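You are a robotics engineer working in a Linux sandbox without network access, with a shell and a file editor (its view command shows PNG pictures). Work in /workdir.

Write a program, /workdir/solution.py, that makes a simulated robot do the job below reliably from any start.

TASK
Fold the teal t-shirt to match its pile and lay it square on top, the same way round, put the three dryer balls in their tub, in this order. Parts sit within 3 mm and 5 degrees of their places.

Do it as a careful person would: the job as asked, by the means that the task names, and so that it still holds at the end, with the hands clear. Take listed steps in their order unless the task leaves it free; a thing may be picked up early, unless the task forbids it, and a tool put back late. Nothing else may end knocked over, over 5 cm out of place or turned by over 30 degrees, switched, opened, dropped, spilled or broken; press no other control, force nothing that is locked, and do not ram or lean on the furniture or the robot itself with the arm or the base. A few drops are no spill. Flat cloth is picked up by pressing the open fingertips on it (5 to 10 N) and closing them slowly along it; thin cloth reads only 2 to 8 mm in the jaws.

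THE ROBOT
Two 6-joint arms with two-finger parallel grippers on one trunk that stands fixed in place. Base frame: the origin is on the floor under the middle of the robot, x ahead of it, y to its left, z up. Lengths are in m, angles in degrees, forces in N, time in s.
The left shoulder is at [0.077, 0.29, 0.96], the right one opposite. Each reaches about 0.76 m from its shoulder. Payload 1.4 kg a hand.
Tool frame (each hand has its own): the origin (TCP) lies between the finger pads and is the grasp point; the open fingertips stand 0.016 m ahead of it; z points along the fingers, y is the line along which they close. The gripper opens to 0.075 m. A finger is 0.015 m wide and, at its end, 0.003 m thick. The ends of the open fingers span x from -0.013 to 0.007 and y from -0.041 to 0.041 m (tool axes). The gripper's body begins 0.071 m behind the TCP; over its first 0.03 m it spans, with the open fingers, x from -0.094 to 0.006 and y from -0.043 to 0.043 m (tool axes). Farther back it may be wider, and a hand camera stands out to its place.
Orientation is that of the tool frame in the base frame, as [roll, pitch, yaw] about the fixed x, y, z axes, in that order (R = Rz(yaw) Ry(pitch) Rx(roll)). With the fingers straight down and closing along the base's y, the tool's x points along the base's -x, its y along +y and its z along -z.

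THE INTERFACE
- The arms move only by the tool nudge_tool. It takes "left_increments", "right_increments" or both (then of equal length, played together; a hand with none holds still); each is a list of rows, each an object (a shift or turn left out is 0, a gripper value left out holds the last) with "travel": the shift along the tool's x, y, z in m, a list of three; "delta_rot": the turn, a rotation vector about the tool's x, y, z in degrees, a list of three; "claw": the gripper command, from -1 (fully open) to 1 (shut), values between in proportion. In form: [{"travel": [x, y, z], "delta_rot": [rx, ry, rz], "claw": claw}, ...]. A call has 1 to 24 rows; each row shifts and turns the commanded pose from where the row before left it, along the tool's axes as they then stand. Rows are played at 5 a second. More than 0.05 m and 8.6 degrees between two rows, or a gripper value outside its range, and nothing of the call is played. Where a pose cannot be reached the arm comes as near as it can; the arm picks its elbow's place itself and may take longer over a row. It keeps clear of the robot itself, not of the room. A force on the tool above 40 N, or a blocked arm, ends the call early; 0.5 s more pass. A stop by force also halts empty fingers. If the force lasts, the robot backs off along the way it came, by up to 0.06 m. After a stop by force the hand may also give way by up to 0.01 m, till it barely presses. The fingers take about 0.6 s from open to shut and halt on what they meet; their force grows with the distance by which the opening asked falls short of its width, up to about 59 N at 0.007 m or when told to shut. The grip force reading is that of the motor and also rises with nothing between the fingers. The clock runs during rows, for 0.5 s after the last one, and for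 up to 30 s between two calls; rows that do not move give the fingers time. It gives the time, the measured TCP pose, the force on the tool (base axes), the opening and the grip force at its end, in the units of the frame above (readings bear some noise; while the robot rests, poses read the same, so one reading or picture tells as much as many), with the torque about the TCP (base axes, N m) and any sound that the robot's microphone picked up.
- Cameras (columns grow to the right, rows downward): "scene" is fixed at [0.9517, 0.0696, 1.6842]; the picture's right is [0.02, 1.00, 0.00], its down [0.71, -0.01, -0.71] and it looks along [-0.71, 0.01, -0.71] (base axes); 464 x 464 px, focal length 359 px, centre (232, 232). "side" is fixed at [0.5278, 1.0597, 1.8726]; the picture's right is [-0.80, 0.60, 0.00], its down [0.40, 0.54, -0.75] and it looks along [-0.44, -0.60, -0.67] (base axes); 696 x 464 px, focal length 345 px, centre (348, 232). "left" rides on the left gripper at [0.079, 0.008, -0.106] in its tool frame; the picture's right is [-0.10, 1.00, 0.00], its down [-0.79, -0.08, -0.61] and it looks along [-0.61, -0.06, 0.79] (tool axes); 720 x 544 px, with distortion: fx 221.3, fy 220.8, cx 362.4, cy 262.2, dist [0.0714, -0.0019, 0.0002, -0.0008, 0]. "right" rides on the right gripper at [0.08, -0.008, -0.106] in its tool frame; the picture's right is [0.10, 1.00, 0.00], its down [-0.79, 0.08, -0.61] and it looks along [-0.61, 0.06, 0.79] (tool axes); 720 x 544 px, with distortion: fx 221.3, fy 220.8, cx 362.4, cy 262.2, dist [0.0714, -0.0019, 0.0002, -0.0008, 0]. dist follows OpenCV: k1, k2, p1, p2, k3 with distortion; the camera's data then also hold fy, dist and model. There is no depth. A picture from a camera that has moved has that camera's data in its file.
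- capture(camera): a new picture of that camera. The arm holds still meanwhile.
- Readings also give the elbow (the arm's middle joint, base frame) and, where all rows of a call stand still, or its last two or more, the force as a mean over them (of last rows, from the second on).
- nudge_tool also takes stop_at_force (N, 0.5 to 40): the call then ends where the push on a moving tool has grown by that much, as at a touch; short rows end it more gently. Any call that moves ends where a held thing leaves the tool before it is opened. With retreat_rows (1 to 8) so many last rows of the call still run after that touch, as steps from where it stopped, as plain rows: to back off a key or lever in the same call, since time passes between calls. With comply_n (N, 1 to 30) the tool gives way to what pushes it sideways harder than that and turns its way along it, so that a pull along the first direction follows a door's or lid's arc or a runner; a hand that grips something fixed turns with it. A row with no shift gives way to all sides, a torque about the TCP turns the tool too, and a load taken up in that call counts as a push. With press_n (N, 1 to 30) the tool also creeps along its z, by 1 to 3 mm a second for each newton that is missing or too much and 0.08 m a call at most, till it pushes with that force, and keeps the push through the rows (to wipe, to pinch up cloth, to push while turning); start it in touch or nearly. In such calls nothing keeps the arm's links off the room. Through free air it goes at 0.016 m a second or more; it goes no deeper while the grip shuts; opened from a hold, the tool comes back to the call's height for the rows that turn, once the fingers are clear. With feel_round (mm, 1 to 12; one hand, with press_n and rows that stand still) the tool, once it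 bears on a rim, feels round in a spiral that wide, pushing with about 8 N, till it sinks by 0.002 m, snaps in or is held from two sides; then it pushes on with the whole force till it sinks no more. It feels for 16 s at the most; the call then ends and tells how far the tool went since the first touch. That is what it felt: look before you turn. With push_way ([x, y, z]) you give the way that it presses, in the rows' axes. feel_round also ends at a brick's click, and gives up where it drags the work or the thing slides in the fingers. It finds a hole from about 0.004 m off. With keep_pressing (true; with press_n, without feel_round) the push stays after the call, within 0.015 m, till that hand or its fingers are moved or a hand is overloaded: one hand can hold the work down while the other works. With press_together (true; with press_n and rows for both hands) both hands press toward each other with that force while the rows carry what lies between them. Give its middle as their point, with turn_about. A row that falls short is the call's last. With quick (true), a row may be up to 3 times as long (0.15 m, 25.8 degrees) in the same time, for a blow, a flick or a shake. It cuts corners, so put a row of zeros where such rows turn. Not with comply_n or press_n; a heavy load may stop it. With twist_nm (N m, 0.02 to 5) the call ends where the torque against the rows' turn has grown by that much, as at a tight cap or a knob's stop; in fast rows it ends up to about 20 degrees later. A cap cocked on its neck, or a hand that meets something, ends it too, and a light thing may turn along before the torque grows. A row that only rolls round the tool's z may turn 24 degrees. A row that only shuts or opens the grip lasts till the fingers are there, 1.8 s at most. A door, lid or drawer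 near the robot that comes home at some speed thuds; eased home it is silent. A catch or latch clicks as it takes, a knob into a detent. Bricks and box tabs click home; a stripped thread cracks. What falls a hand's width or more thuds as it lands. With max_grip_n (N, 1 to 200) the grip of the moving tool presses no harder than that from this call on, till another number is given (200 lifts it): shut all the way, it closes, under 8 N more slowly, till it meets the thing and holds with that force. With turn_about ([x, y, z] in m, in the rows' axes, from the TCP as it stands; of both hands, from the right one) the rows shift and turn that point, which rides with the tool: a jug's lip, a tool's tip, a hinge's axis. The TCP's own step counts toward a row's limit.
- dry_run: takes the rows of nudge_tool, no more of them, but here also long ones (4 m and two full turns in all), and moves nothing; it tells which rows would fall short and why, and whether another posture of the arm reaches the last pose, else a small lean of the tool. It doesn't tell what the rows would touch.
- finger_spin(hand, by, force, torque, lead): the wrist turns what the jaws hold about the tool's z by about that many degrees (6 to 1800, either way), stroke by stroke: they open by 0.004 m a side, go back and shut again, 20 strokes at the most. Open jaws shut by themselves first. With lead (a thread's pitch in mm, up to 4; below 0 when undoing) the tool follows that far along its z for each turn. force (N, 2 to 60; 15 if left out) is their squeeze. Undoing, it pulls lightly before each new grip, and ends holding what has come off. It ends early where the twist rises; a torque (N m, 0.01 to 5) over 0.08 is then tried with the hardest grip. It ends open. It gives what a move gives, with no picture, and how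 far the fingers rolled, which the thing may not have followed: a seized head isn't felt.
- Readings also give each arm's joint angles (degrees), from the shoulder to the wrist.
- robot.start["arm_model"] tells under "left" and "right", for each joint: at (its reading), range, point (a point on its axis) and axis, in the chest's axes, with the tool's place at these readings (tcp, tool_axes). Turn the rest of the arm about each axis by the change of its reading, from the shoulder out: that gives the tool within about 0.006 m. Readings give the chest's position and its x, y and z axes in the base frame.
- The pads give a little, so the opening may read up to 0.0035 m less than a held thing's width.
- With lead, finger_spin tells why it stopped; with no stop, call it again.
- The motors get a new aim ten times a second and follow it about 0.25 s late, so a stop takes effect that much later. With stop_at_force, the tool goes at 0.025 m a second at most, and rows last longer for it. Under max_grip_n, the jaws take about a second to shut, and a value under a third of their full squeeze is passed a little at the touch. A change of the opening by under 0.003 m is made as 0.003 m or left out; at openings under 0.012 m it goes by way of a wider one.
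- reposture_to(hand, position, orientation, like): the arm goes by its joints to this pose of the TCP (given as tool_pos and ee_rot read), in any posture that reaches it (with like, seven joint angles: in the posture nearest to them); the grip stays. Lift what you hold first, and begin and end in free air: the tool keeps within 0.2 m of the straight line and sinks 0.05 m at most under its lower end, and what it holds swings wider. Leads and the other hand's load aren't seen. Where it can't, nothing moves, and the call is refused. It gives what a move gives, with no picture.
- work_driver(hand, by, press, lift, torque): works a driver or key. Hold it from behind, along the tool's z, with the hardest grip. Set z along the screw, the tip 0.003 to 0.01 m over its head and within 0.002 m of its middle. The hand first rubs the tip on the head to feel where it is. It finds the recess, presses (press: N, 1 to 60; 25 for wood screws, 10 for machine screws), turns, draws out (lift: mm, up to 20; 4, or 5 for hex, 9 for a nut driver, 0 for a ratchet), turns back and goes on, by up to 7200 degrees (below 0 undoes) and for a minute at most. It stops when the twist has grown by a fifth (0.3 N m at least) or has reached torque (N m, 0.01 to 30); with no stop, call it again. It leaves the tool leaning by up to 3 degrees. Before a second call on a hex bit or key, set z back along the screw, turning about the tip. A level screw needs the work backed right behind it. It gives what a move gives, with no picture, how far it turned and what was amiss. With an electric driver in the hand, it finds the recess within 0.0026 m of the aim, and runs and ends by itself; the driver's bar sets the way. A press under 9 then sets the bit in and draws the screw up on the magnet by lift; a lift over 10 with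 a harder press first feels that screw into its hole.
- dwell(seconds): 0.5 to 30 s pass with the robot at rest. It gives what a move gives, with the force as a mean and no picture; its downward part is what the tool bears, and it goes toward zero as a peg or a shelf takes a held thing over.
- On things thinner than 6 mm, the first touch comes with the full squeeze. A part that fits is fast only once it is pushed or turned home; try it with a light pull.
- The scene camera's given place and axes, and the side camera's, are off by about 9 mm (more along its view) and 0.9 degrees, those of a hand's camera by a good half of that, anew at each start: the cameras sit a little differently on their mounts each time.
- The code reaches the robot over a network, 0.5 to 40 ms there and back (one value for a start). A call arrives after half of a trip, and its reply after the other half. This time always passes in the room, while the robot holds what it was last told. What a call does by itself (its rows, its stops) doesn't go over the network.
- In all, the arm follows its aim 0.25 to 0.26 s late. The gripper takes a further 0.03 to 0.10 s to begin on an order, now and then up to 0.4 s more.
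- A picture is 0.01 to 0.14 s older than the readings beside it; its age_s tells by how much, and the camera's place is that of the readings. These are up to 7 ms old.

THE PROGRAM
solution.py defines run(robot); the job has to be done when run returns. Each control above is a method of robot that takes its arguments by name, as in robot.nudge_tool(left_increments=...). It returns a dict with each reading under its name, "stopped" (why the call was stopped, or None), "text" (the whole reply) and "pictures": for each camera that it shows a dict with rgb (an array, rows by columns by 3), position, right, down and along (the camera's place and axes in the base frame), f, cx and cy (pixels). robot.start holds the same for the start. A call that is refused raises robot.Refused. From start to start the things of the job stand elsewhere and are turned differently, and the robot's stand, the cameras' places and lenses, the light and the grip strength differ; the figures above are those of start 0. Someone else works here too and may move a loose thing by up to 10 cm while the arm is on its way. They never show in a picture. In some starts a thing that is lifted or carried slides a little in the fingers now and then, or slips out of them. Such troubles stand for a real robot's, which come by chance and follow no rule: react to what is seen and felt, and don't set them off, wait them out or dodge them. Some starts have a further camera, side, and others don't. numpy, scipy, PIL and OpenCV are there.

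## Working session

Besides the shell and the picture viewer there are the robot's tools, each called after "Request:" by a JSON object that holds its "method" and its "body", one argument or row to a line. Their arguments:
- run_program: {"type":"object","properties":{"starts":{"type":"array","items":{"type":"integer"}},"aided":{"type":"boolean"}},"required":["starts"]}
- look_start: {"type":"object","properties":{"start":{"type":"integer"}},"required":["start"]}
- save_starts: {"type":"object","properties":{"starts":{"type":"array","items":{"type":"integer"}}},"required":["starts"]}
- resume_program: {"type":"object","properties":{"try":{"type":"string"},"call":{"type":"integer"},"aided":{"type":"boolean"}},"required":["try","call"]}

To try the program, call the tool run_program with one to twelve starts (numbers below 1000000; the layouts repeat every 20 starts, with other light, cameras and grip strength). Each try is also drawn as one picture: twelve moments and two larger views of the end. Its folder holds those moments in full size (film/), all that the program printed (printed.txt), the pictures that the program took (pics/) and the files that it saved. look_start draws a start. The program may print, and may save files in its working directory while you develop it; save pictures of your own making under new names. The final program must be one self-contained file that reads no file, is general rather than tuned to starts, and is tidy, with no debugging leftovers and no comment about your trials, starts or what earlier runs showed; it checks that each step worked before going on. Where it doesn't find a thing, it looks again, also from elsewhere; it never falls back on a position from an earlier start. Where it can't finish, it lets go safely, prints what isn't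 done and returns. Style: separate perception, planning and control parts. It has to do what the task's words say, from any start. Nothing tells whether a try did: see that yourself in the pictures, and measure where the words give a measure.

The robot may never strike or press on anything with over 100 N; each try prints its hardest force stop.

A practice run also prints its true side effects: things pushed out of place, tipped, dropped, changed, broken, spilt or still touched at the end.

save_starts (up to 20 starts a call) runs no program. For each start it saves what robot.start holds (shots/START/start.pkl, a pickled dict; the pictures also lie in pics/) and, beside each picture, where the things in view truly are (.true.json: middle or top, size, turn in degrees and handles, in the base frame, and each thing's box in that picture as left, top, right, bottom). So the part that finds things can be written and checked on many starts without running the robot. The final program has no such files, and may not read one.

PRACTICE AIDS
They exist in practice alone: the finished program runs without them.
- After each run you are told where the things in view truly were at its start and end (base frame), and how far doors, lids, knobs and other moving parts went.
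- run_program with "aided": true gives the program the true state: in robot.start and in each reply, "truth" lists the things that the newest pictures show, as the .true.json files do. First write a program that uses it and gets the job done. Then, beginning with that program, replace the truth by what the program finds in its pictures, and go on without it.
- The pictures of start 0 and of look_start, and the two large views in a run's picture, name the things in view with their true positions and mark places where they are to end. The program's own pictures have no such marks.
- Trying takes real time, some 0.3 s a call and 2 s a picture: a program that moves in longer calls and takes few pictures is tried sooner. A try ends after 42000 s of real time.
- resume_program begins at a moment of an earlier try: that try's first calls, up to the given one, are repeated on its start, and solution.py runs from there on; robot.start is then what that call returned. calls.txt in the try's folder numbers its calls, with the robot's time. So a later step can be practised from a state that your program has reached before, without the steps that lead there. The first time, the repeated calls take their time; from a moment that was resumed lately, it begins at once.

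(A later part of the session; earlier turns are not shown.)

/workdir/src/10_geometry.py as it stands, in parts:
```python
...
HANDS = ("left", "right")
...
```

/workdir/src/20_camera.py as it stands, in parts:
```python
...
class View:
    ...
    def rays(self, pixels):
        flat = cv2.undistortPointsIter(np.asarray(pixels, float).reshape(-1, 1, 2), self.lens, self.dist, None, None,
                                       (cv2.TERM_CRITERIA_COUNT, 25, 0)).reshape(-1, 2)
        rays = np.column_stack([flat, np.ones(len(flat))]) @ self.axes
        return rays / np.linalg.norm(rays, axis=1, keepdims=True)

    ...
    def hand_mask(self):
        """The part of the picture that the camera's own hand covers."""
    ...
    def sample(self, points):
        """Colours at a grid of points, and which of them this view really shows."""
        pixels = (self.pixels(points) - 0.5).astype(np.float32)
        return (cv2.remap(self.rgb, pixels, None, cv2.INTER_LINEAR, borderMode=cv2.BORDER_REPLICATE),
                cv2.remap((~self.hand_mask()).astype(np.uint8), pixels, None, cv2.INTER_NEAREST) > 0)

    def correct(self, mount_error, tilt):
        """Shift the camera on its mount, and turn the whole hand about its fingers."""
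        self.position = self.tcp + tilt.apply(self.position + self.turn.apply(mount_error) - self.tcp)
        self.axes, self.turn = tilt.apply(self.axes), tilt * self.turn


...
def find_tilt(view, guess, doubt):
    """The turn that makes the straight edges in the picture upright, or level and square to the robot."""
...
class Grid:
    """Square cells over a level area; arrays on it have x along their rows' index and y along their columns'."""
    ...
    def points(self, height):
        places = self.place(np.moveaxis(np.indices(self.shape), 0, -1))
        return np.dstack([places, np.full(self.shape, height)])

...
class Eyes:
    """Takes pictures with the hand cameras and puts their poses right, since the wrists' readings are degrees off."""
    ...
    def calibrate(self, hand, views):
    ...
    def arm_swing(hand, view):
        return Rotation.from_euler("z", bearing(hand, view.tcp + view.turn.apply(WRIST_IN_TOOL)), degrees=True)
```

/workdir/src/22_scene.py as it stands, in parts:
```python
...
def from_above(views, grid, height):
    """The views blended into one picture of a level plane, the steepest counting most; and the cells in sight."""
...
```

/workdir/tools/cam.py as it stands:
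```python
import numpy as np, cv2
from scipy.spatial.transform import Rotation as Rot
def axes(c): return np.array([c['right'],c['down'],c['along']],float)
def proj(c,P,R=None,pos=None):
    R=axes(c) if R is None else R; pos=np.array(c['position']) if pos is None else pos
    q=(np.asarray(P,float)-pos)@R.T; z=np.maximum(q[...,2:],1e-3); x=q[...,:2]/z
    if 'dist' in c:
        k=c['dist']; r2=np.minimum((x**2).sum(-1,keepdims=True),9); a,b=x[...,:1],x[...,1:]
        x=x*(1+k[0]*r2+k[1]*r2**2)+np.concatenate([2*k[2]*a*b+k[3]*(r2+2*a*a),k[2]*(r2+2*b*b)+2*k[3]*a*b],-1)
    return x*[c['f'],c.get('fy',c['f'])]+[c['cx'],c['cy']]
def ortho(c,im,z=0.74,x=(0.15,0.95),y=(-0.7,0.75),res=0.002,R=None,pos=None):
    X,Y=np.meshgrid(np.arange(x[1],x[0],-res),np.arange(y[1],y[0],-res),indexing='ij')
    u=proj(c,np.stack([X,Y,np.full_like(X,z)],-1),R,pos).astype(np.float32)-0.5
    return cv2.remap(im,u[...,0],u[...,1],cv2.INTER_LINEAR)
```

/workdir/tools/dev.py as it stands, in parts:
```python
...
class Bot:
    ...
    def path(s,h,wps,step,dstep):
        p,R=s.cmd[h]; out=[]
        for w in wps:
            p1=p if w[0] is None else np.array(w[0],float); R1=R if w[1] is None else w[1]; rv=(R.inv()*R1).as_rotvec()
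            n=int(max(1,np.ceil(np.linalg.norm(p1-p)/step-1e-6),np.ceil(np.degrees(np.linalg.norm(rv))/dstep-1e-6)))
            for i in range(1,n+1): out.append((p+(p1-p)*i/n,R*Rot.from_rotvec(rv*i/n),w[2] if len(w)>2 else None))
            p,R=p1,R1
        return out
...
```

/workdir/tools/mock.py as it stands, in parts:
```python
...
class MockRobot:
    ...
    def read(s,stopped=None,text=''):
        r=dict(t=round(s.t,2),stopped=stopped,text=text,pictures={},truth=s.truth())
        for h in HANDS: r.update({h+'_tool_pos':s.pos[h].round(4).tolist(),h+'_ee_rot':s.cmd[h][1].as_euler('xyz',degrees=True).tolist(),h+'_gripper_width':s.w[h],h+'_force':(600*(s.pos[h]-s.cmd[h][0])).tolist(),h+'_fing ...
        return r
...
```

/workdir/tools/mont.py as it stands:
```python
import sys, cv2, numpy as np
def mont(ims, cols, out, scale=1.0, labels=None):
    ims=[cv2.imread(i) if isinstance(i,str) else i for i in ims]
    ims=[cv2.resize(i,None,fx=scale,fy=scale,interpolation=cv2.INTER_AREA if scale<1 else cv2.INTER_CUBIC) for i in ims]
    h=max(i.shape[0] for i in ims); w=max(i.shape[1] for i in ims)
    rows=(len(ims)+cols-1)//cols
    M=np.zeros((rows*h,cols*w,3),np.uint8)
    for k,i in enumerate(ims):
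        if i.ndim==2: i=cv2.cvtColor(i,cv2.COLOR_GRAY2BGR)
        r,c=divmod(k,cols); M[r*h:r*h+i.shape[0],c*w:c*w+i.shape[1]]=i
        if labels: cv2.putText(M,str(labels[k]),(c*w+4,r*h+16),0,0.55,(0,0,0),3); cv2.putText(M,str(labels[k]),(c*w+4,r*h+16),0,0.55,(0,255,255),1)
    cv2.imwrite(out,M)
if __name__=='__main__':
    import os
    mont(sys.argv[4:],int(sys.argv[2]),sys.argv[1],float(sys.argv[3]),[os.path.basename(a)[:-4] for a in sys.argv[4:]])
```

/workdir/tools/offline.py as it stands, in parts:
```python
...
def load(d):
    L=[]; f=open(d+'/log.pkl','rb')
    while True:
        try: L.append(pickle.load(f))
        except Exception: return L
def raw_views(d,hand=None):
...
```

```bash
cd /workdir; cat > /tmp/t4.py <<'E'
exec(open('/workdir/tools/offline.py').read())
for n in map(int,sys.argv[1:]):
    d=f'/workdir/runs/008_start{n}'; R=raw_views(d); eyes=Eyes(None,None)
    raw={v.n:v.turn for v in R}
    for h in HANDS:
        W=[v for v in R if v.hand==h]; eyes.calibrate(h,W[:2])
        for v in W[2:]:
            if 'look_at_shirt' in v.stack: v.correct(eyes.mount_error[h],find_tilt(v,Rotation.from_rotvec(eyes.arm_swing(h,v).apply(eyes.usual_tilt[h])),4.0))
    print(n,'mount',eyes.mount_error['left'])
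    for x in (0.26,0.42):
        W=[v for v in R if v.hand=='left' and abs(v.tcp[0]-x)<0.02 and abs(v.tcp[2]-1.07)<0.02 and ('look_at_shirt' in v.stack or 'survey' in v.stack)]
        T=np.array([(v.turn*raw[v.n].inv()).as_rotvec(degrees=True) for v in W]); print('  ',x,len(W),'med',np.median(T,0).round(1),'dev',np.linalg.norm(T-np.median(T,0),axis=1).round(1))
E
(OMP_NUM_THREADS=1 python /tmp/t4.py 0 1 2 3 4 5 > /tmp/o1 & OMP_NUM_THREADS=1 python /tmp/t4.py 6 7 8 9 10 11 > /tmp/o2; wait); cat /tmp/o1 /tmp/o2; cat tools/truepose.py
```

```text
0 mount [0.004 0.    0.002]
   0.26 16 med [ 1.9 -2.4  0.4] dev [0.  0.2 0.2 0.1 0.1 0.  0.1 0.1 0.1 0.2 0.1 0.1 0.1 0.  0.2 0.1]
   0.42 16 med [ 2.3 -1.9  0.4] dev [0.5 0.2 0.  0.1 0.1 0.3 0.1 0.1 0.1 0.2 0.2 0.  0.  0.  0.1 0.1]
1 mount [0.001 0.002 0.004]
   0.26 5 med [ 1.6  3.5 -2.3] dev [0.1 0.3 2.9 0.1 0. ]
   0.42 5 med [ 1.3  3.6 -2.4] dev [0.3 0.1 0.1 0.3 0.2]
2 mount [ 0.001 -0.004  0.005]
   0.26 16 med [ 0.2 -1.6 -0.5] dev [0.1 0.1 0.1 0.1 0.1 0.1 0.1 0.2 0.  0.1 0.1 0.1 0.  0.  0.2 0.1]
   0.42 16 med [ 0.4 -1.4 -0.5] dev [0.2 0.1 0.1 0.1 0.  0.2 0.2 0.2 0.1 0.2 0.1 0.1 0.1 0.1 0.  0.1]
3 mount [-0.002  0.004 -0.001]
   0.26 16 med [ 1.6 -0.   0.8] dev [0.1 0.1 0.1 0.1 0.1 0.1 0.2 0.1 0.1 0.  0.1 0.1 0.1 0.1 0.1 0.2]
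   0.42 16 med [1.4 0.5 0.8] dev [0.1 0.  0.1 0.1 0.  0.1 0.1 0.1 0.  0.1 0.1 0.2 0.2 0.1 0.1 0.1]
4 mount [-0.003  0.003 -0.001]
   0.26 14 med [ 4.6  3.2 -0.5] dev [0.2 0.3 4.2 0.2 0.2 0.2 0.2 5.1 0.2 5.9 4.8 0.2 5.4 5.5]
   0.42 14 med [ 4.3  4.1 -0.4] dev [0.1 0.1 0.  0.  0.1 0.2 0.1 0.1 0.  0.1 2.2 0.1 0.2 0.1]
5 mount [-0.005 -0.001  0.003]
   0.26 13 med [ 1.2 -2.7 -2.3] dev [0.1 0.1 0.2 0.2 0.  0.1 0.2 0.  0.1 0.1 0.1 0.1 0.1]
   0.42 13 med [ 1.7 -2.5 -2.2] dev [0.2 0.2 0.  0.1 0.1 0.1 0.3 0.1 0.1 0.1 0.1 0.1 0.1]
6 mount [0.    0.004 0.   ]
   0.26 16 med [ 1.5  0.3 -2.5] dev [0.1 0.2 0.1 0.2 0.2 0.2 0.1 0.4 0.1 0.1 0.1 0.1 0.2 0.  0.  0.1]
   0.42 16 med [ 1.5  0.6 -2.6] dev [0.1 0.2 0.2 0.2 0.1 0.2 0.1 0.1 0.  0.  0.2 0.1 0.1 0.2 0.2 0.1]
7 mount [ 0.005  0.005 -0.006]
   0.26 23 med [ 0.8 -0.   1.1] dev [0.1 0.1 0.2 0.1 0.2 0.  0.2 0.1 0.2 0.  0.2 0.  0.1 0.1 0.2 0.1 0.1 0.1 0.3 0.1 0.1 0.1 0. ]
   0.42 23 med [0.8 0.3 1.1] dev [0.3 0.1 0.2 0.1 0.1 0.1 0.  0.1 0.1 0.  0.1 0.1 0.2 0.1 0.1 0.1 0.1 0.1 0.  0.1 0.1 0.1 0.2]
8 mount [-0.002  0.001  0.   ]
   0.26 16 med [-0.1 -0.1 -3.3] dev [0.2 0.1 0.2 0.1 0.4 0.1 0.2 0.1 0.1 0.1 0.1 0.1 0.2 0.1 0.1 0.1]
   0.42 16 med [ 0.2 -0.  -3.4] dev [0.4 0.1 0.1 0.1 0.1 0.1 0.2 0.1 0.1 0.2 0.1 0.2 0.2 0.1 0.1 0.3]
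9 mount [-0.003  0.001 -0.001]
   0.26 12 med [-2.5 -4.3 -2.3] dev [0.1 0.2 5.1 0.2 1.1 0.  0.  0.1 0.1 0.2 0.1 0.1]
   0.42 12 med [-1.5 -4.6 -2.4] dev [0.3 0.2 0.1 0.1 0.2 0.1 0.1 0.4 0.1 0.1 0.  0.2]
10 mount [ 0.    -0.005  0.005]
   0.26 15 med [ 0.1 -2.7  1.9] dev [0.1 0.2 0.  0.1 0.1 0.1 0.1 0.1 0.1 0.2 0.1 0.2 0.1 0.1 0.2]
   0.42 15 med [ 0.6 -2.4  1.9] dev [0.3 0.1 0.1 0.  0.1 0.1 0.  0.3 0.2 0.1 0.1 0.1 0.1 0.2 0.3]
11 mount [-0.006  0.004 -0.   ]
   0.26 13 med [-1.1 -0.2  1.4] dev [0.  0.1 0.1 0.  0.2 0.5 0.2 0.2 0.2 0.2 0.1 0.2 0. ]
   0.42 13 med [-1.  -0.1  1.2] dev [0.1 0.1 0.2 0.  0.1 0.2 0.  0.1 0.2 0.1 0.1 0.2 0.1]
"dev only: fit the true camera pose of a hand picture from known table edges and balls"
import numpy as np, cv2
from cam import *
from scipy.optimize import least_squares
from scipy.spatial import cKDTree
BALLS=np.array([[0.55,-0.11,0.773],[0.535,-0.19,0.773],[0.47,-0.13,0.773]])
LINES=[([0.22,-0.6],[0.22,0.6]),([0.22,0.6],[0.84,0.6]),([0.84,0.6],[0.84,0.3]),([0.22,-0.6],[0.84,-0.6])]
def rays(c,u):
    K=np.array([[c['f'],0,c['cx']],[0,c.get('fy',c['f']),c['cy']],[0,0,1]])
    x=cv2.undistortPointsIter(np.asarray(u,np.float64).reshape(-1,1,2),K,np.array(c.get('dist',np.zeros(5)),float),None,None,(3,30,1e-6)).reshape(-1,2)
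    d=np.c_[x,np.ones(len(x))]; return d/np.linalg.norm(d,axis=1,keepdims=True)
def feats(c,im):
    hsv=cv2.cvtColor(cv2.GaussianBlur(im,(0,0),0.8),cv2.COLOR_BGR2HSV); H,S,V=[hsv[...,i].astype(int) for i in range(3)]
    wood=((H>9)&(H<26)&(S>70)&(V>70)).astype(np.uint8)
    n,l,st,_=cv2.connectedComponentsWithStats(wood); wood=(l==1+st[1:,4].argmax()).astype(np.uint8)
    other=cv2.dilate((((H>70)&(H<100)&(S>70))|(V<55)|((S>100)&((H<8)|(H>170)))).astype(np.uint8),np.ones((7,7),np.uint8))
    C=max(cv2.findContours(wood,cv2.RETR_EXTERNAL,cv2.CHAIN_APPROX_NONE)[0],key=len)[:,0]
    C=C[(C[:,0]>2)&(C[:,0]<717)&(C[:,1]>2)&(C[:,1]<541)]; C=C[other[C[:,1],C[:,0]]==0]
    pur=((H>120)&(H<150)&(S>70)).astype(np.uint8); pur=cv2.morphologyEx(pur,cv2.MORPH_CLOSE,np.ones((3,3),np.uint8))
    n,l,st,ce=cv2.connectedComponentsWithStats(pur); B=[]
    for i in range(1,n):
        if st[i,4]>60:
            d=rays(c,np.argwhere(l==i)[:,::-1]+0.5); w=d[:,2]**3; m=(d*w[:,None]).sum(0); B.append((m/np.linalg.norm(m),w.sum()/c['f']**2))
    return rays(c,C[::2]+0.5),B
def fit(c,im,free_pos=0.006):
    E,B=feats(c,im); R0=axes(c); p0=np.array(c['position'])
    def res(x,gate):
        R=R0@Rot.from_rotvec(x[:3]).as_matrix().T; p=p0+x[3:]; D=E@R; out=[]
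        t=(0.74-p[2])/np.minimum(D[:,2],-1e-3); P=p+D*t[:,None]
        for k,(a,b) in enumerate(LINES):
            a=np.r_[a,0.74]; b=np.r_[b,0.74]
            if k==0 and p[2]>0 and p[0]<0.22: a=a-[0,0,0.03]; b=b-[0,0,0.03]
            n=np.cross(a-p,b-p); n/=np.linalg.norm(n); s=(P-a)@(b-a)/((b-a)@(b-a))
            out.append(np.where((s>0.02)&(s<0.98),D@n,9))
        out=np.array(out); r=out[np.abs(out).argmin(0),np.arange(len(E))]; which=np.abs(out).argmin(0)
        T=BALLS-p; dist=np.linalg.norm(T,axis=1); T/=dist[:,None]; rb=[]
        for d,area in B:
            d=d@R; j=np.linalg.norm(T-d,axis=1).argmin()
            if 0.5<area/(np.pi*(0.0225/dist[j])**2)<1.3: rb.append(T[j]-d)
        return r,which,np.array(rb).reshape(-1,3)
    best=None
    x0=np.zeros(6)
    if len(B):
        T=(BALLS-p0); T/=np.linalg.norm(T,axis=1,keepdims=True); m=sum(d*a for d,a in B)@R0; m/=np.linalg.norm(m); x0[:3]=np.cross(m,T.mean(0))
        if np.linalg.norm(x0)>0.17: x0[:]=0
    x=x0
    for sc in (0.05,0.02,0.008,0.004):
        def f(x):
            r,w,rb=res(x,sc); rb=np.r_[rb.ravel(),np.zeros(9)][:9]
            return np.r_[np.tanh(r/sc)*sc/0.004*0.15,np.tanh(rb/(3*sc))*3*sc/0.004,x[3:]/free_pos,x[:3]/0.1]
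        x=least_squares(f,x,x_scale=0.01,diff_step=None,max_nfev=15).x
    r,w,rb=res(x,0); cnt=[int(((w==k)&(np.abs(r)<0.006)).sum()) for k in range(4)]
    return x,cnt,rb
```

```bash
cd /workdir; python - <<'E'
import sys; sys.path.insert(0,'tools')
from mont import mont
import glob
f=[glob.glob(f'runs/008_start{a}/pics/*{b:03d}_left.png') for a,b in ()]
import pickle
exec(open('/workdir/tools/offline.py').read())
ims=[]
for s,ns in ((4,(113,115)),(9,(42,44))):
    for v in raw_views(f'/workdir/runs/008_start{s}'):
        if v.n in ns: ims.append(v.rgb[:,:,::-1].copy())
mont(ims,2,'view/a.png',1.0)
E
```

```text
(no output)
```

View /workdir/view/a.png

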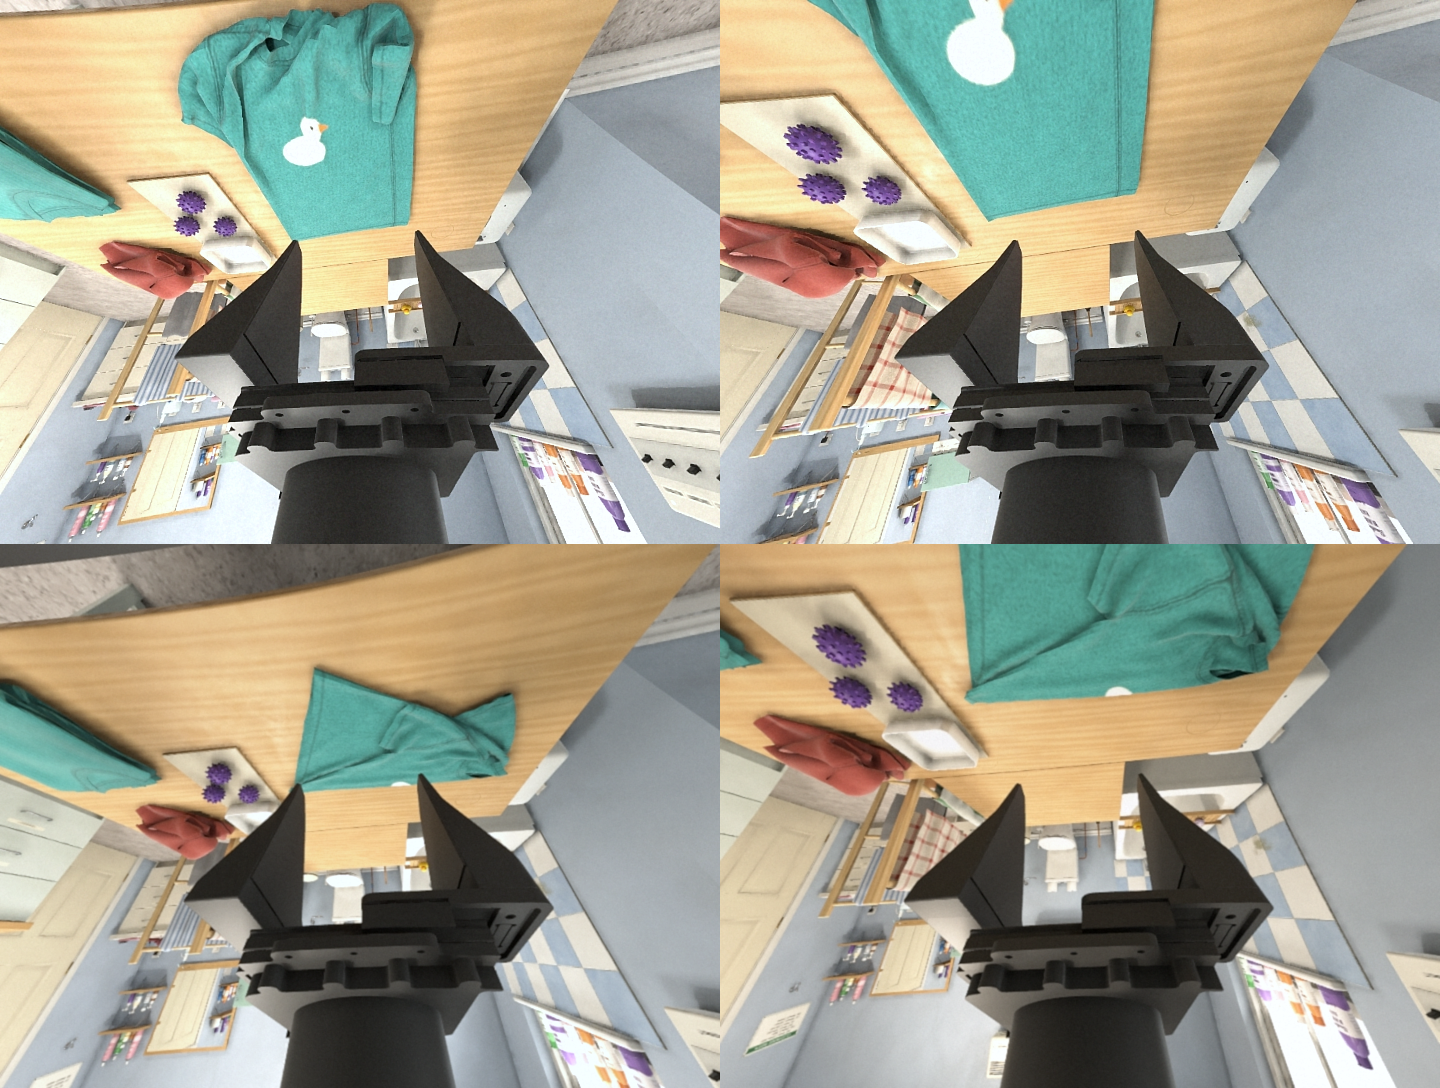

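```bash
cd /workdir; cat > /tmp/t4.py <<'E'
exec(open('/workdir/tools/offline.py').read())
import copy
for n in map(int,sys.argv[1:]):
    d=f'/workdir/runs/008_start{n}'; R=raw_views(d)
    W=[v for v in R if v.hand=='left' and abs(v.tcp[0]-0.26)<0.02 and abs(v.tcp[2]-1.07)<0.02 and ('look_at_shirt' in v.stack or 'survey' in v.stack)]
    orb=cv2.SIFT_create(800); F=[orb.detectAndCompute(cv2.cvtColor(v.rgb,cv2.COLOR_RGB2GRAY),(~v.hand_mask()).astype(np.uint8)) for v in W]
    t0=find_tilt(W[0],Rotation.identity(),8.); print(n,t0.as_rotvec(degrees=True))
    for v,f in zip(W[1:],F[1:]):
        m=[a for a,b in cv2.BFMatcher().knnMatch(f[1],F[0][1],k=2) if a.distance<0.7*b.distance]
        A=v.rays([f[0][a.queryIdx].pt for a in m]); B=t0.apply(W[0].rays([F[0][0][a.trainIdx].pt for a in m])); k=np.ones(len(A),bool)
        for th in (0.2,0.08,0.03,0.01,0.006):
            r=Rotation.align_vectors(B[k],A[k])[0]; k=np.linalg.norm(r.apply(A)-B,axis=1)<th
        print('  ',v.n,k.sum(),'feat',r.as_rotvec(degrees=True).round(1),'manh',find_tilt(v,t0,4.).as_rotvec(degrees=True).round(1),'wide',find_tilt(v,Rotation.identity(),8.).as_rotvec(degrees=True).round(1))
E
(OMP_NUM_THREADS=1 python /tmp/t4.py 4  > /tmp/o1 & OMP_NUM_THREADS=1 python /tmp/t4.py 9 1 > /tmp/o2; wait); cat /tmp/o1 /tmp/o2
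```

```text
4 [ 4.794  3.196 -0.565]
   18 129 feat [ 4.7  3.5 -0.8] manh [ 4.9  3.1 -0.6] wide [ 4.9  3.1 -0.6]
   43 40 feat [ 3.  -1.7 -0.7] manh [ 3.1 -0.8 -0.7] wide [ 3.1 -0.8 -0.7]
   47 134 feat [ 4.7  2.9 -0.5] manh [ 4.8  3.3 -0.5] wide [ 4.8  3.2 -0.5]
   51 151 feat [ 4.8  3.2 -0.4] manh [ 4.8  3.3 -0.4] wide [ 4.8  3.3 -0.4]
   55 123 feat [ 4.8  3.2 -0.4] manh [ 4.7  3.3 -0.5] wide [ 4.7  3.3 -0.5]
   59 149 feat [ 4.8  3.2 -0.3] manh [ 4.5  3.3 -0.5] wide [ 4.5  3.3 -0.5]
   78 22 feat [ 2.3 -2.5 -0.6] manh [ 2.7 -1.5 -0.6] wide [ 2.6 -1.6 -0.6]
   101 132 feat [ 4.7  3.2 -0.5] manh [ 4.8  3.2 -0.5] wide [ 4.8  3.2 -0.5]
   113 11 feat [ 2.1 -3.7 -0.6] manh [ 2.4 -2.3 -0.6] wide [ 2.4 -2.4 -0.6]
   124 17 feat [ 1.  -5.3 -0.8] manh [ 4.1 -1.7  0.3] wide [ 1.9 -3.4 -0.7]
   128 130 feat [ 4.8  3.4 -0.4] manh [ 4.8  3.3 -0.5] wide [ 4.7  3.3 -0.5]
   139 29 feat [ 2.7 -2.9 -0.6] manh [ 2.7 -1.9 -0.6] wide [ 2.6 -1.9 -0.6]
   154 20 feat [ 1.8 -4.5 -0.4] manh [ 3.  -2.4  0.1] wide [ 1.9 -3.3 -0.4]
9 [-2.595 -4.295 -2.33 ]
   16 179 feat [-2.8 -4.1 -2.4] manh [-2.7 -4.3 -2.4] wide [-2.6 -4.3 -2.4]
   42 22 feat [ 0.4  1.9 -2.3] manh [-0.2  0.2 -2.3] wide [-0.1  0.3 -2.2]
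   63 188 feat [-2.6 -4.2 -2.4] manh [-2.6 -4.2 -2.2] wide [-2.6 -4.2 -2.2]
   68 145 feat [-2.  -3.1 -2.7] manh [-2.  -3.4 -2.6] wide [-2.  -3.4 -2.6]
   72 176 feat [-2.6 -4.3 -2.4] manh [-2.5 -4.3 -2.4] wide [-2.5 -4.3 -2.3]
   77 142 feat [-2.5 -4.1 -2.5] manh [-2.5 -4.3 -2.3] wide [-2.5 -4.3 -2.3]
   81 126 feat [-2.5 -4.4 -2.3] manh [-2.5 -4.3 -2.4] wide [-2.4 -4.3 -2.3]
   85 127 feat [-2.6 -4.4 -2.5] manh [-2.5 -4.3 -2.4] wide [-2.5 -4.3 -2.4]
   89 117 feat [-2.4 -4.4 -2.3] manh [-2.3 -4.4 -2.3] wide [-2.3 -4.4 -2.2]
   93 126 feat [-2.4 -4.4 -2.2] manh [-2.4 -4.4 -2.3] wide [-2.4 -4.4 -2.2]
   108 116 feat [-2.4 -4.3 -2.2] manh [-2.4 -4.3 -2.3] wide [-2.3 -4.3 -2.3]
1 [ 1.698  3.413 -2.169]
   18 128 feat [ 1.8  3.4 -2.3] manh [ 1.6  3.5 -2.5] wide [ 1.6  3.5 -2.5]
   47 41 feat [ 0.5  0.  -2.3] manh [ 0.5  0.8 -2.4] wide [ 0.5  0.7 -2.5]
   68 122 feat [ 1.6  3.4 -2.1] manh [ 1.6  3.5 -2.1] wide [ 1.6  3.5 -2.1]
   89 146 feat [ 1.7  3.5 -2.1] manh [ 1.6  3.5 -2.3] wide [ 1.6  3.5 -2.3]
```

```bash
cd /workdir; cat > /tmp/t5.py <<'E'
exec(open('/workdir/tools/offline.py').read())
L=load('/workdir/runs/008_start4'); D={e.get('n',0):e for e in L}
for n in (18,43,47,78,101,113,124,128,154):
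    e=D[n]; p=D[n-1]; q=D[n-2]
    R=Rotation.from_euler('xyz',p['left_ee_rot'],degrees=True)
    print(n,np.array(p['left_tool_pos']),p['left_ee_rot'],'cam',R.inv().apply(np.array(e['cam']['position'])-p['left_tool_pos']),e['cam'].get('age_s'),'dt %.1f'%(p['t']-[x for x in L if x.get('n',0)<n-1 and 't' in x][-1]['t']),len(p['args']['left_increments']),p['left_joint angles'] if 'left_joint angles' in p else [k for k in p if 'joint' in k], np.array(q.get('left_tool_pos',0)))
print(D[112]['text']); print(D[113]['text']); print([k for k in D[113]])
ims=[v.rgb[:,:,::-1].copy() for v in raw_views('/workdir/runs/008_start4') if v.n in (124,128)]
mont(ims,2,'view/a.png',1.0)
E
python /tmp/t5.py
```

```text
18 [0.255 0.215 1.065] [-179.5, 18.7, -179.7] cam [ 0.079  0.008 -0.107] 0.049 dt 1.7 4 [24.6, -16.4, 0.0, 98.4, 80.7, 97.3, 23.8] [0.399 0.45  0.863]
43 [0.252 0.22  1.081] [-179.5, 19.0, -179.6] cam [ 0.08   0.008 -0.107] 0.038 dt 1.5 5 [23.6, -16.3, 0.0, 94.3, 84.3, 97.2, 22.8] [0.57  0.545 0.905]
47 [0.258 0.222 1.076] [-179.8, 18.5, 179.9] cam [ 0.079  0.008 -0.106] 0.039 dt 1.6 3 [22.5, -15.2, 0.0, 94.6, 83.3, 96.7, 21.3] 0
78 [0.253 0.224 1.075] [-180.0, 18.7, -180.0] cam [ 0.079  0.008 -0.107] 0.028 dt 1.8 6 [22.8, -16.4, 0.0, 95.8, 83.3, 97.1, 21.6] [0.624 0.341 0.912]
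101 [0.258 0.221 1.071] [-179.7, 18.7, -179.5] cam [ 0.079  0.008 -0.107] 0.033 dt 1.3 4 [22.9, -15.7, 0.0, 96.3, 82.0, 97.1, 22.3] [0.22  0.346 0.894]
113 [0.257 0.221 1.069] [179.6, 17.5, 179.8] cam [ 0.079  0.008 -0.106] 0.055 dt 1.7 6 [22.9, -15.0, 0.0, 96.1, 82.8, 97.1, 21.8] [0.644 0.347 0.904]
124 [0.26  0.221 1.072] [179.2, 18.4, 179.4] cam [ 0.08   0.008 -0.106] 0.045 dt 1.6 5 [23.3, -14.8, 0.0, 95.5, 82.6, 97.7, 21.7] [ 0.664 -0.017  0.869]
128 [0.257 0.224 1.067] [-179.9, 18.7, -180.0] cam [ 0.079  0.008 -0.106] 0.055 dt 1.3 3 [22.1, -16.4, 0.0, 97.7, 81.3, 96.8, 21.1] 0
154 [0.254 0.223 1.078] [-180.0, 18.4, -180.0] cam [ 0.079  0.008 -0.107] 0.039 dt 1.9 7 [22.9, -15.8, 0.0, 94.6, 84.1, 97.1, 21.8] [0.605 0.256 0.911]
t: 106.2
left_tool_pos: [0.2569, 0.2214, 1.0691]
left_ee_rot: [179.6, 17.5, 179.8]
left_force: [3.6, -1.7, 5.9]
left_moment: [0.06, 0.15, 0.01]
left_gripper_width: 0.0748
left_finger_force: 0.1
left_joint angles: [22.9, -15.0, 0.0, 96.1, 82.8, 97.1, 21.8]
left_elbow: [0.015, 0.319, 1.215]
right_tool_pos: [0.2545, -0.3637, 1.064]
right_ee_rot: [179.5, 17.9, 179.7]
right_force: [0.1, 2.8, -3.7]
right_moment: [-0.05, -0.04, -0.08]
right_gripper_width: 0.075
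right_finger_force: 0.0
right_joint angles: [-19.4, -17.4, 0.0, 99.1, 81.4, 83.8, -18.2]
right_elbow: [0.0041, -0.2799, 1.212]
left joints allow a turn about the tool's z of: [150.0, -100.0]
right joints allow a turn about the tool's z of: [150.0, -100.0]
chest position: [-0.0001, -0.0, 0.96]
chest axes: [[1.0, 0.0, 0.0], [0.0, 1.0, 0.0], [0.0, 0.0, 1.0]]
taken
['stopped', 'text', 'taken', 'truth', 'name', 'args', 'real', 'n', 'stack', 'cam']
```

View /workdir/view/a.png

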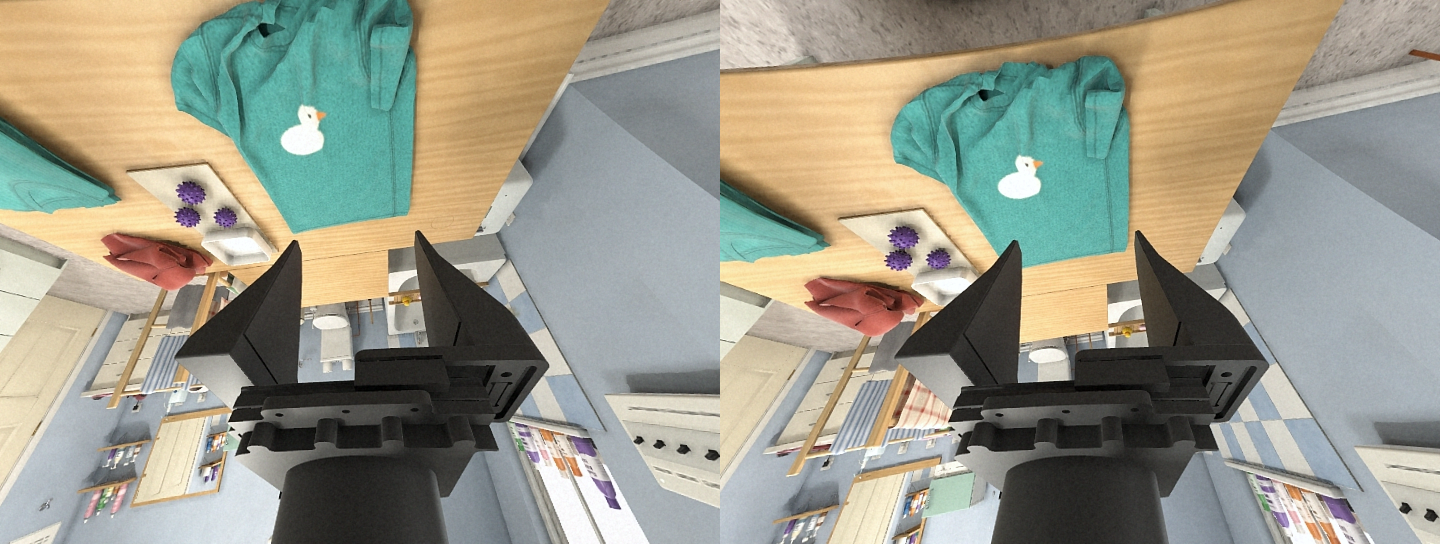

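```bash
cd /workdir; cat > /tmp/t6.py <<'E'
exec(open('/workdir/tools/offline.py').read())
def rel(d,ref,others):
    R={v.n:v for v in raw_views(d)}; eyes=Eyes(None,None); W=[v for v in R.values() if v.hand=='left']; eyes.calibrate('left',W[:2]); me=eyes.mount_error['left']
    a=R[ref]; a.correct(me,find_tilt(a,Rotation.identity(),8.))
    g=Grid((0.25,-0.25),(0.8,0.58),0.002); A,sa=from_above([a],g,0.742); A=cv2.cvtColor(A,cv2.COLOR_RGB2GRAY).astype(np.float32)
    for n in others:
        b=R[n]; t=find_tilt(b,Rotation.identity(),8.); b.correct(me,t); p0=b.position.copy()
        hp=lambda x:x-cv2.GaussianBlur(x,(0,0),8)
        def cost(s):
            b.position=p0+s; B,sb=b.sample(g.points(0.742)); B=cv2.cvtColor(B,cv2.COLOR_RGB2GRAY).astype(np.float32); m=cv2.erode((sa&sb).astype(np.uint8),np.ones((25,25)))>0
            return -np.corrcoef(hp(A)[m],hp(B)[m])[0,1]
        from scipy.optimize import minimize
        s0=min([np.array([x,y,0]) for x in np.arange(-.04,.041,.008) for y in np.arange(-.024,.025,.008)],key=cost)
        r=minimize(cost,s0,method='Nelder-Mead',options=dict(initial_simplex=s0+np.vstack([np.zeros(3),np.eye(3)*0.006]),xatol=3e-4,fatol=1e-4))
        print(n,'tilt',t.as_rotvec(degrees=True).round(1),'extra shift mm',(r.x*1000).round(),'corr %.2f'%-r.fun)
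rel('/workdir/runs/008_start4',128,[124]); rel('/workdir/runs/008_start4',47,[43,51])
E
python /tmp/t6.py; python - <<'E'
import pickle
s=pickle.load(open('/workdir/shots/0/start.pkl','rb')); print(s['arm_model']['left'])
E
```

```text
124 tilt [ 1.9 -3.4 -0.7] extra shift mm [ 9. -2. 51.] corr 0.93
43 tilt [ 3.1 -0.8 -0.7] extra shift mm [ 8. -3. 24.] corr 0.95
51 tilt [ 4.8  3.3 -0.4] extra shift mm [-0.  0. -0.] corr 0.97
{'at': [29.45, 13.21, 0.01, 88.38, 78.24, 90.22, 29.57], 'range': [[-148.0, 173.0], [-88.0, 118.0], [0.0, 0.0], [2.0, 175.0], [-88.0, 88.0], [2.0, 178.0], [-118.0, 118.0]], 'point': [[0.06, 0.3, -0.0409], [0.0774, 0.2901, 0.0], [0.0774, 0.2901, 0.0], [0.1299, 0.2605, 0.257], [0.3494, 0.1366, 0.2666], [0.384, 0.1171, 0.1927], [0.3498, 0.1366, 0.1573]], 'axis': [[0.0, 0.0, -1.0], [0.4916, 0.8708, 0.0], [0.0, 0.0, 0.0], [0.4916, 0.8708, 0.0], [0.4916, 0.8708, 0.0], [0.8708, -0.4916, 0.0028], [-0.0044, -0.002, 1.0]], 'slides': [False, False, False, False, False, False, False], 'tcp': [0.3064, 0.1367, 0.0261], 'tool_axes': [[-1.0, -0.0021, -0.0044], [-0.0021, 1.0, 0.002], [0.0044, 0.002, -1.0]]}
```

```bash
cd /workdir; python - <<'E'
import sys,pickle,numpy as np; sys.path.insert(0,'tools')
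from mont import mont
ims=[]
for n in range(20,40):
    s=pickle.load(open(f'shots/{n}/start.pkl','rb')); p=s['pictures']['scene']; ims.append(np.asarray(p['rgb'])[:,:,::-1].copy())
    if n%3==0: print(n,np.round(p['position'],2),round(p['f']),ims[-1].shape,'side' in s['pictures'])
mont(ims,5,'view/a.png',0.6,list(range(20,40)))
import json,glob,collections
c=collections.Counter()
for n in range(40):
    for f in glob.glob(f'shots/{n}/pics/*left*.true.json')+glob.glob(f'shots/{n}/pics/*scene*.true.json'):
        j=json.load(open(f)); j=j if isinstance(j,list) else j.get('things',j)
        t=[x for x in j if x['name']=='teal t-shirt']
        if t: c[str(t[0]['centre'])+str(t[0]['neck'])]+=1; break
print(c)
E
```

```text
21 [ 0.97 -0.02  1.63] 367 (464, 464, 3) True
24 [ 0.48 -0.47  2.02] 334 (464, 464, 3) True
27 [ 0.63 -0.72  1.67] 323 (464, 464, 3) True
30 [ 0.95 -0.2   1.59] 380 (464, 464, 3) True
33 [ 0.45 -0.42  2.06] 322 (464, 464, 3) True
36 [0.97 0.31 1.67] 318 (464, 464, 3) True
39 [ 0.59 -0.42  1.94] 334 (464, 464, 3) True
Counter({'[0.421, 0.2, 0.775][0.33, 0.253, 0.741]': 16, '[0.42, 0.22, 0.777][0.414, 0.19, 0.803]': 16, '[0.44, 0.2, 0.777][0.446, 0.23, 0.803]': 6, '[0.439, 0.22, 0.775][0.53, 0.167, 0.741]': 2})
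```

View /workdir/view/a.png

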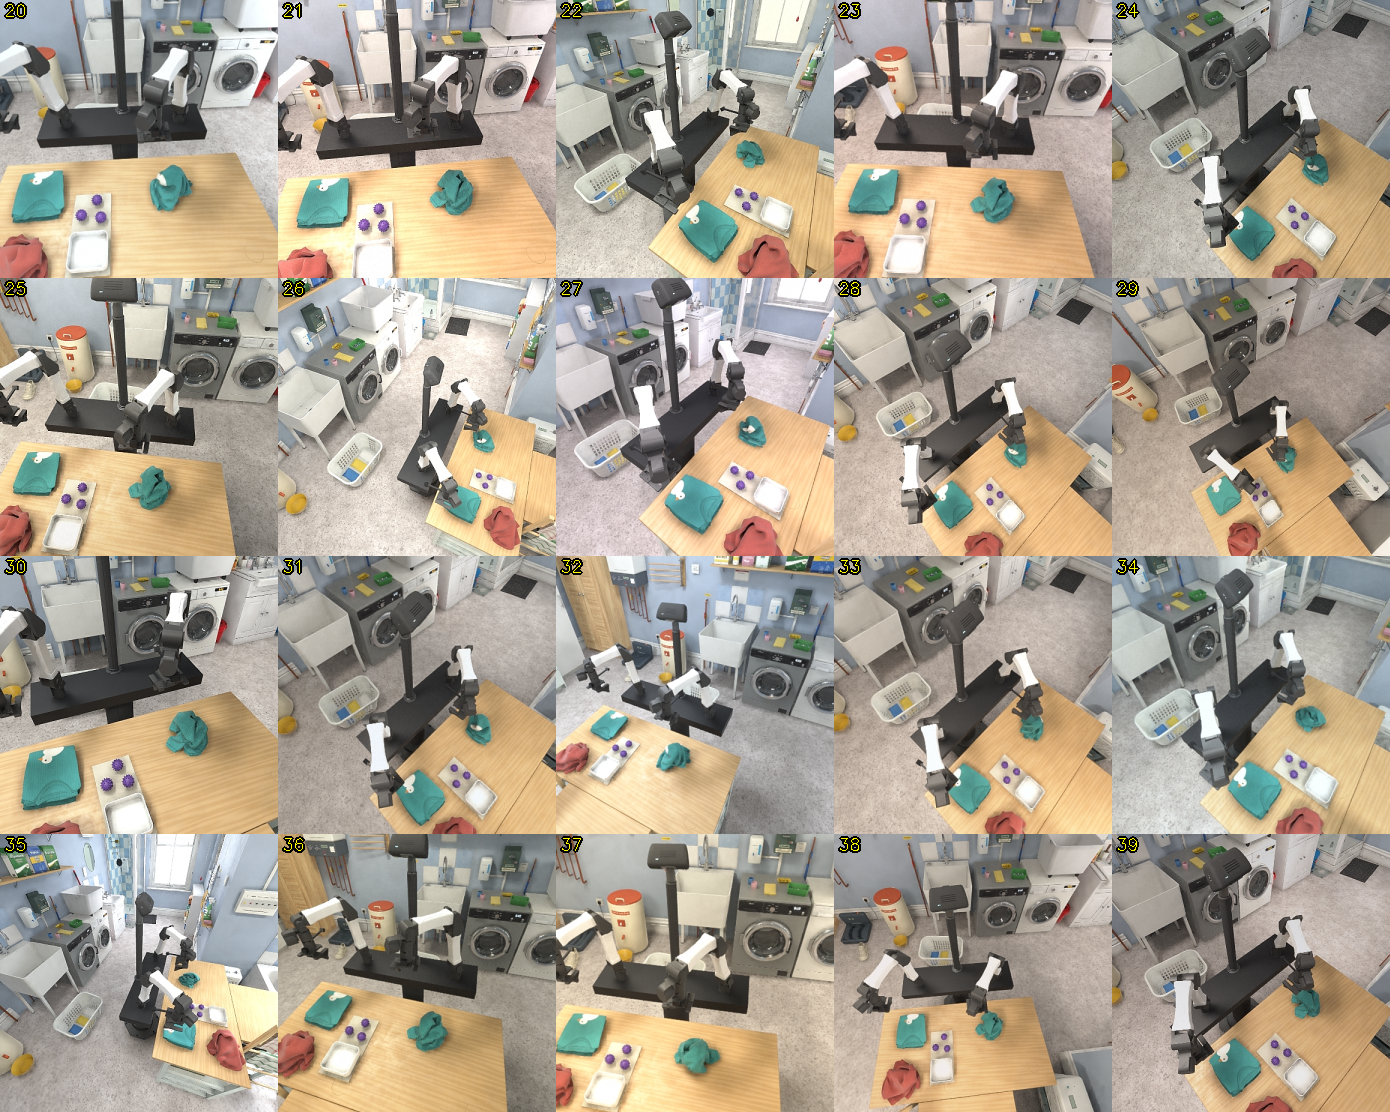

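```bash
cd /workdir; cat > /tmp/t7.py <<'E'
exec(open('/workdir/tools/offline.py').read())
ims=[];L=[]
for s in (5,4):
    V=raw_views(f'/workdir/runs/008_start{s}')
    W=[v for v in V if v.stack[-4:-2]==['main','cross'] or v.stack[-4]=='cross' and v.stack[-3]=='look' and 'look_at_shirt' not in v.stack and 'pinch' not in v.stack]
    W=[v for v in V if 'cross' in v.stack and 'pinch' not in v.stack and 'look_at_shirt' not in v.stack][-2:]+V[-2:-1]
    for v in W: ims.append(v.rgb[:,:,::-1].copy()); L.append(f'{s} {v.n} {v.hand}')
mont(ims,3,'view/a.png',0.85,L)
E
python /tmp/t7.py
```

```text
(no output)
```

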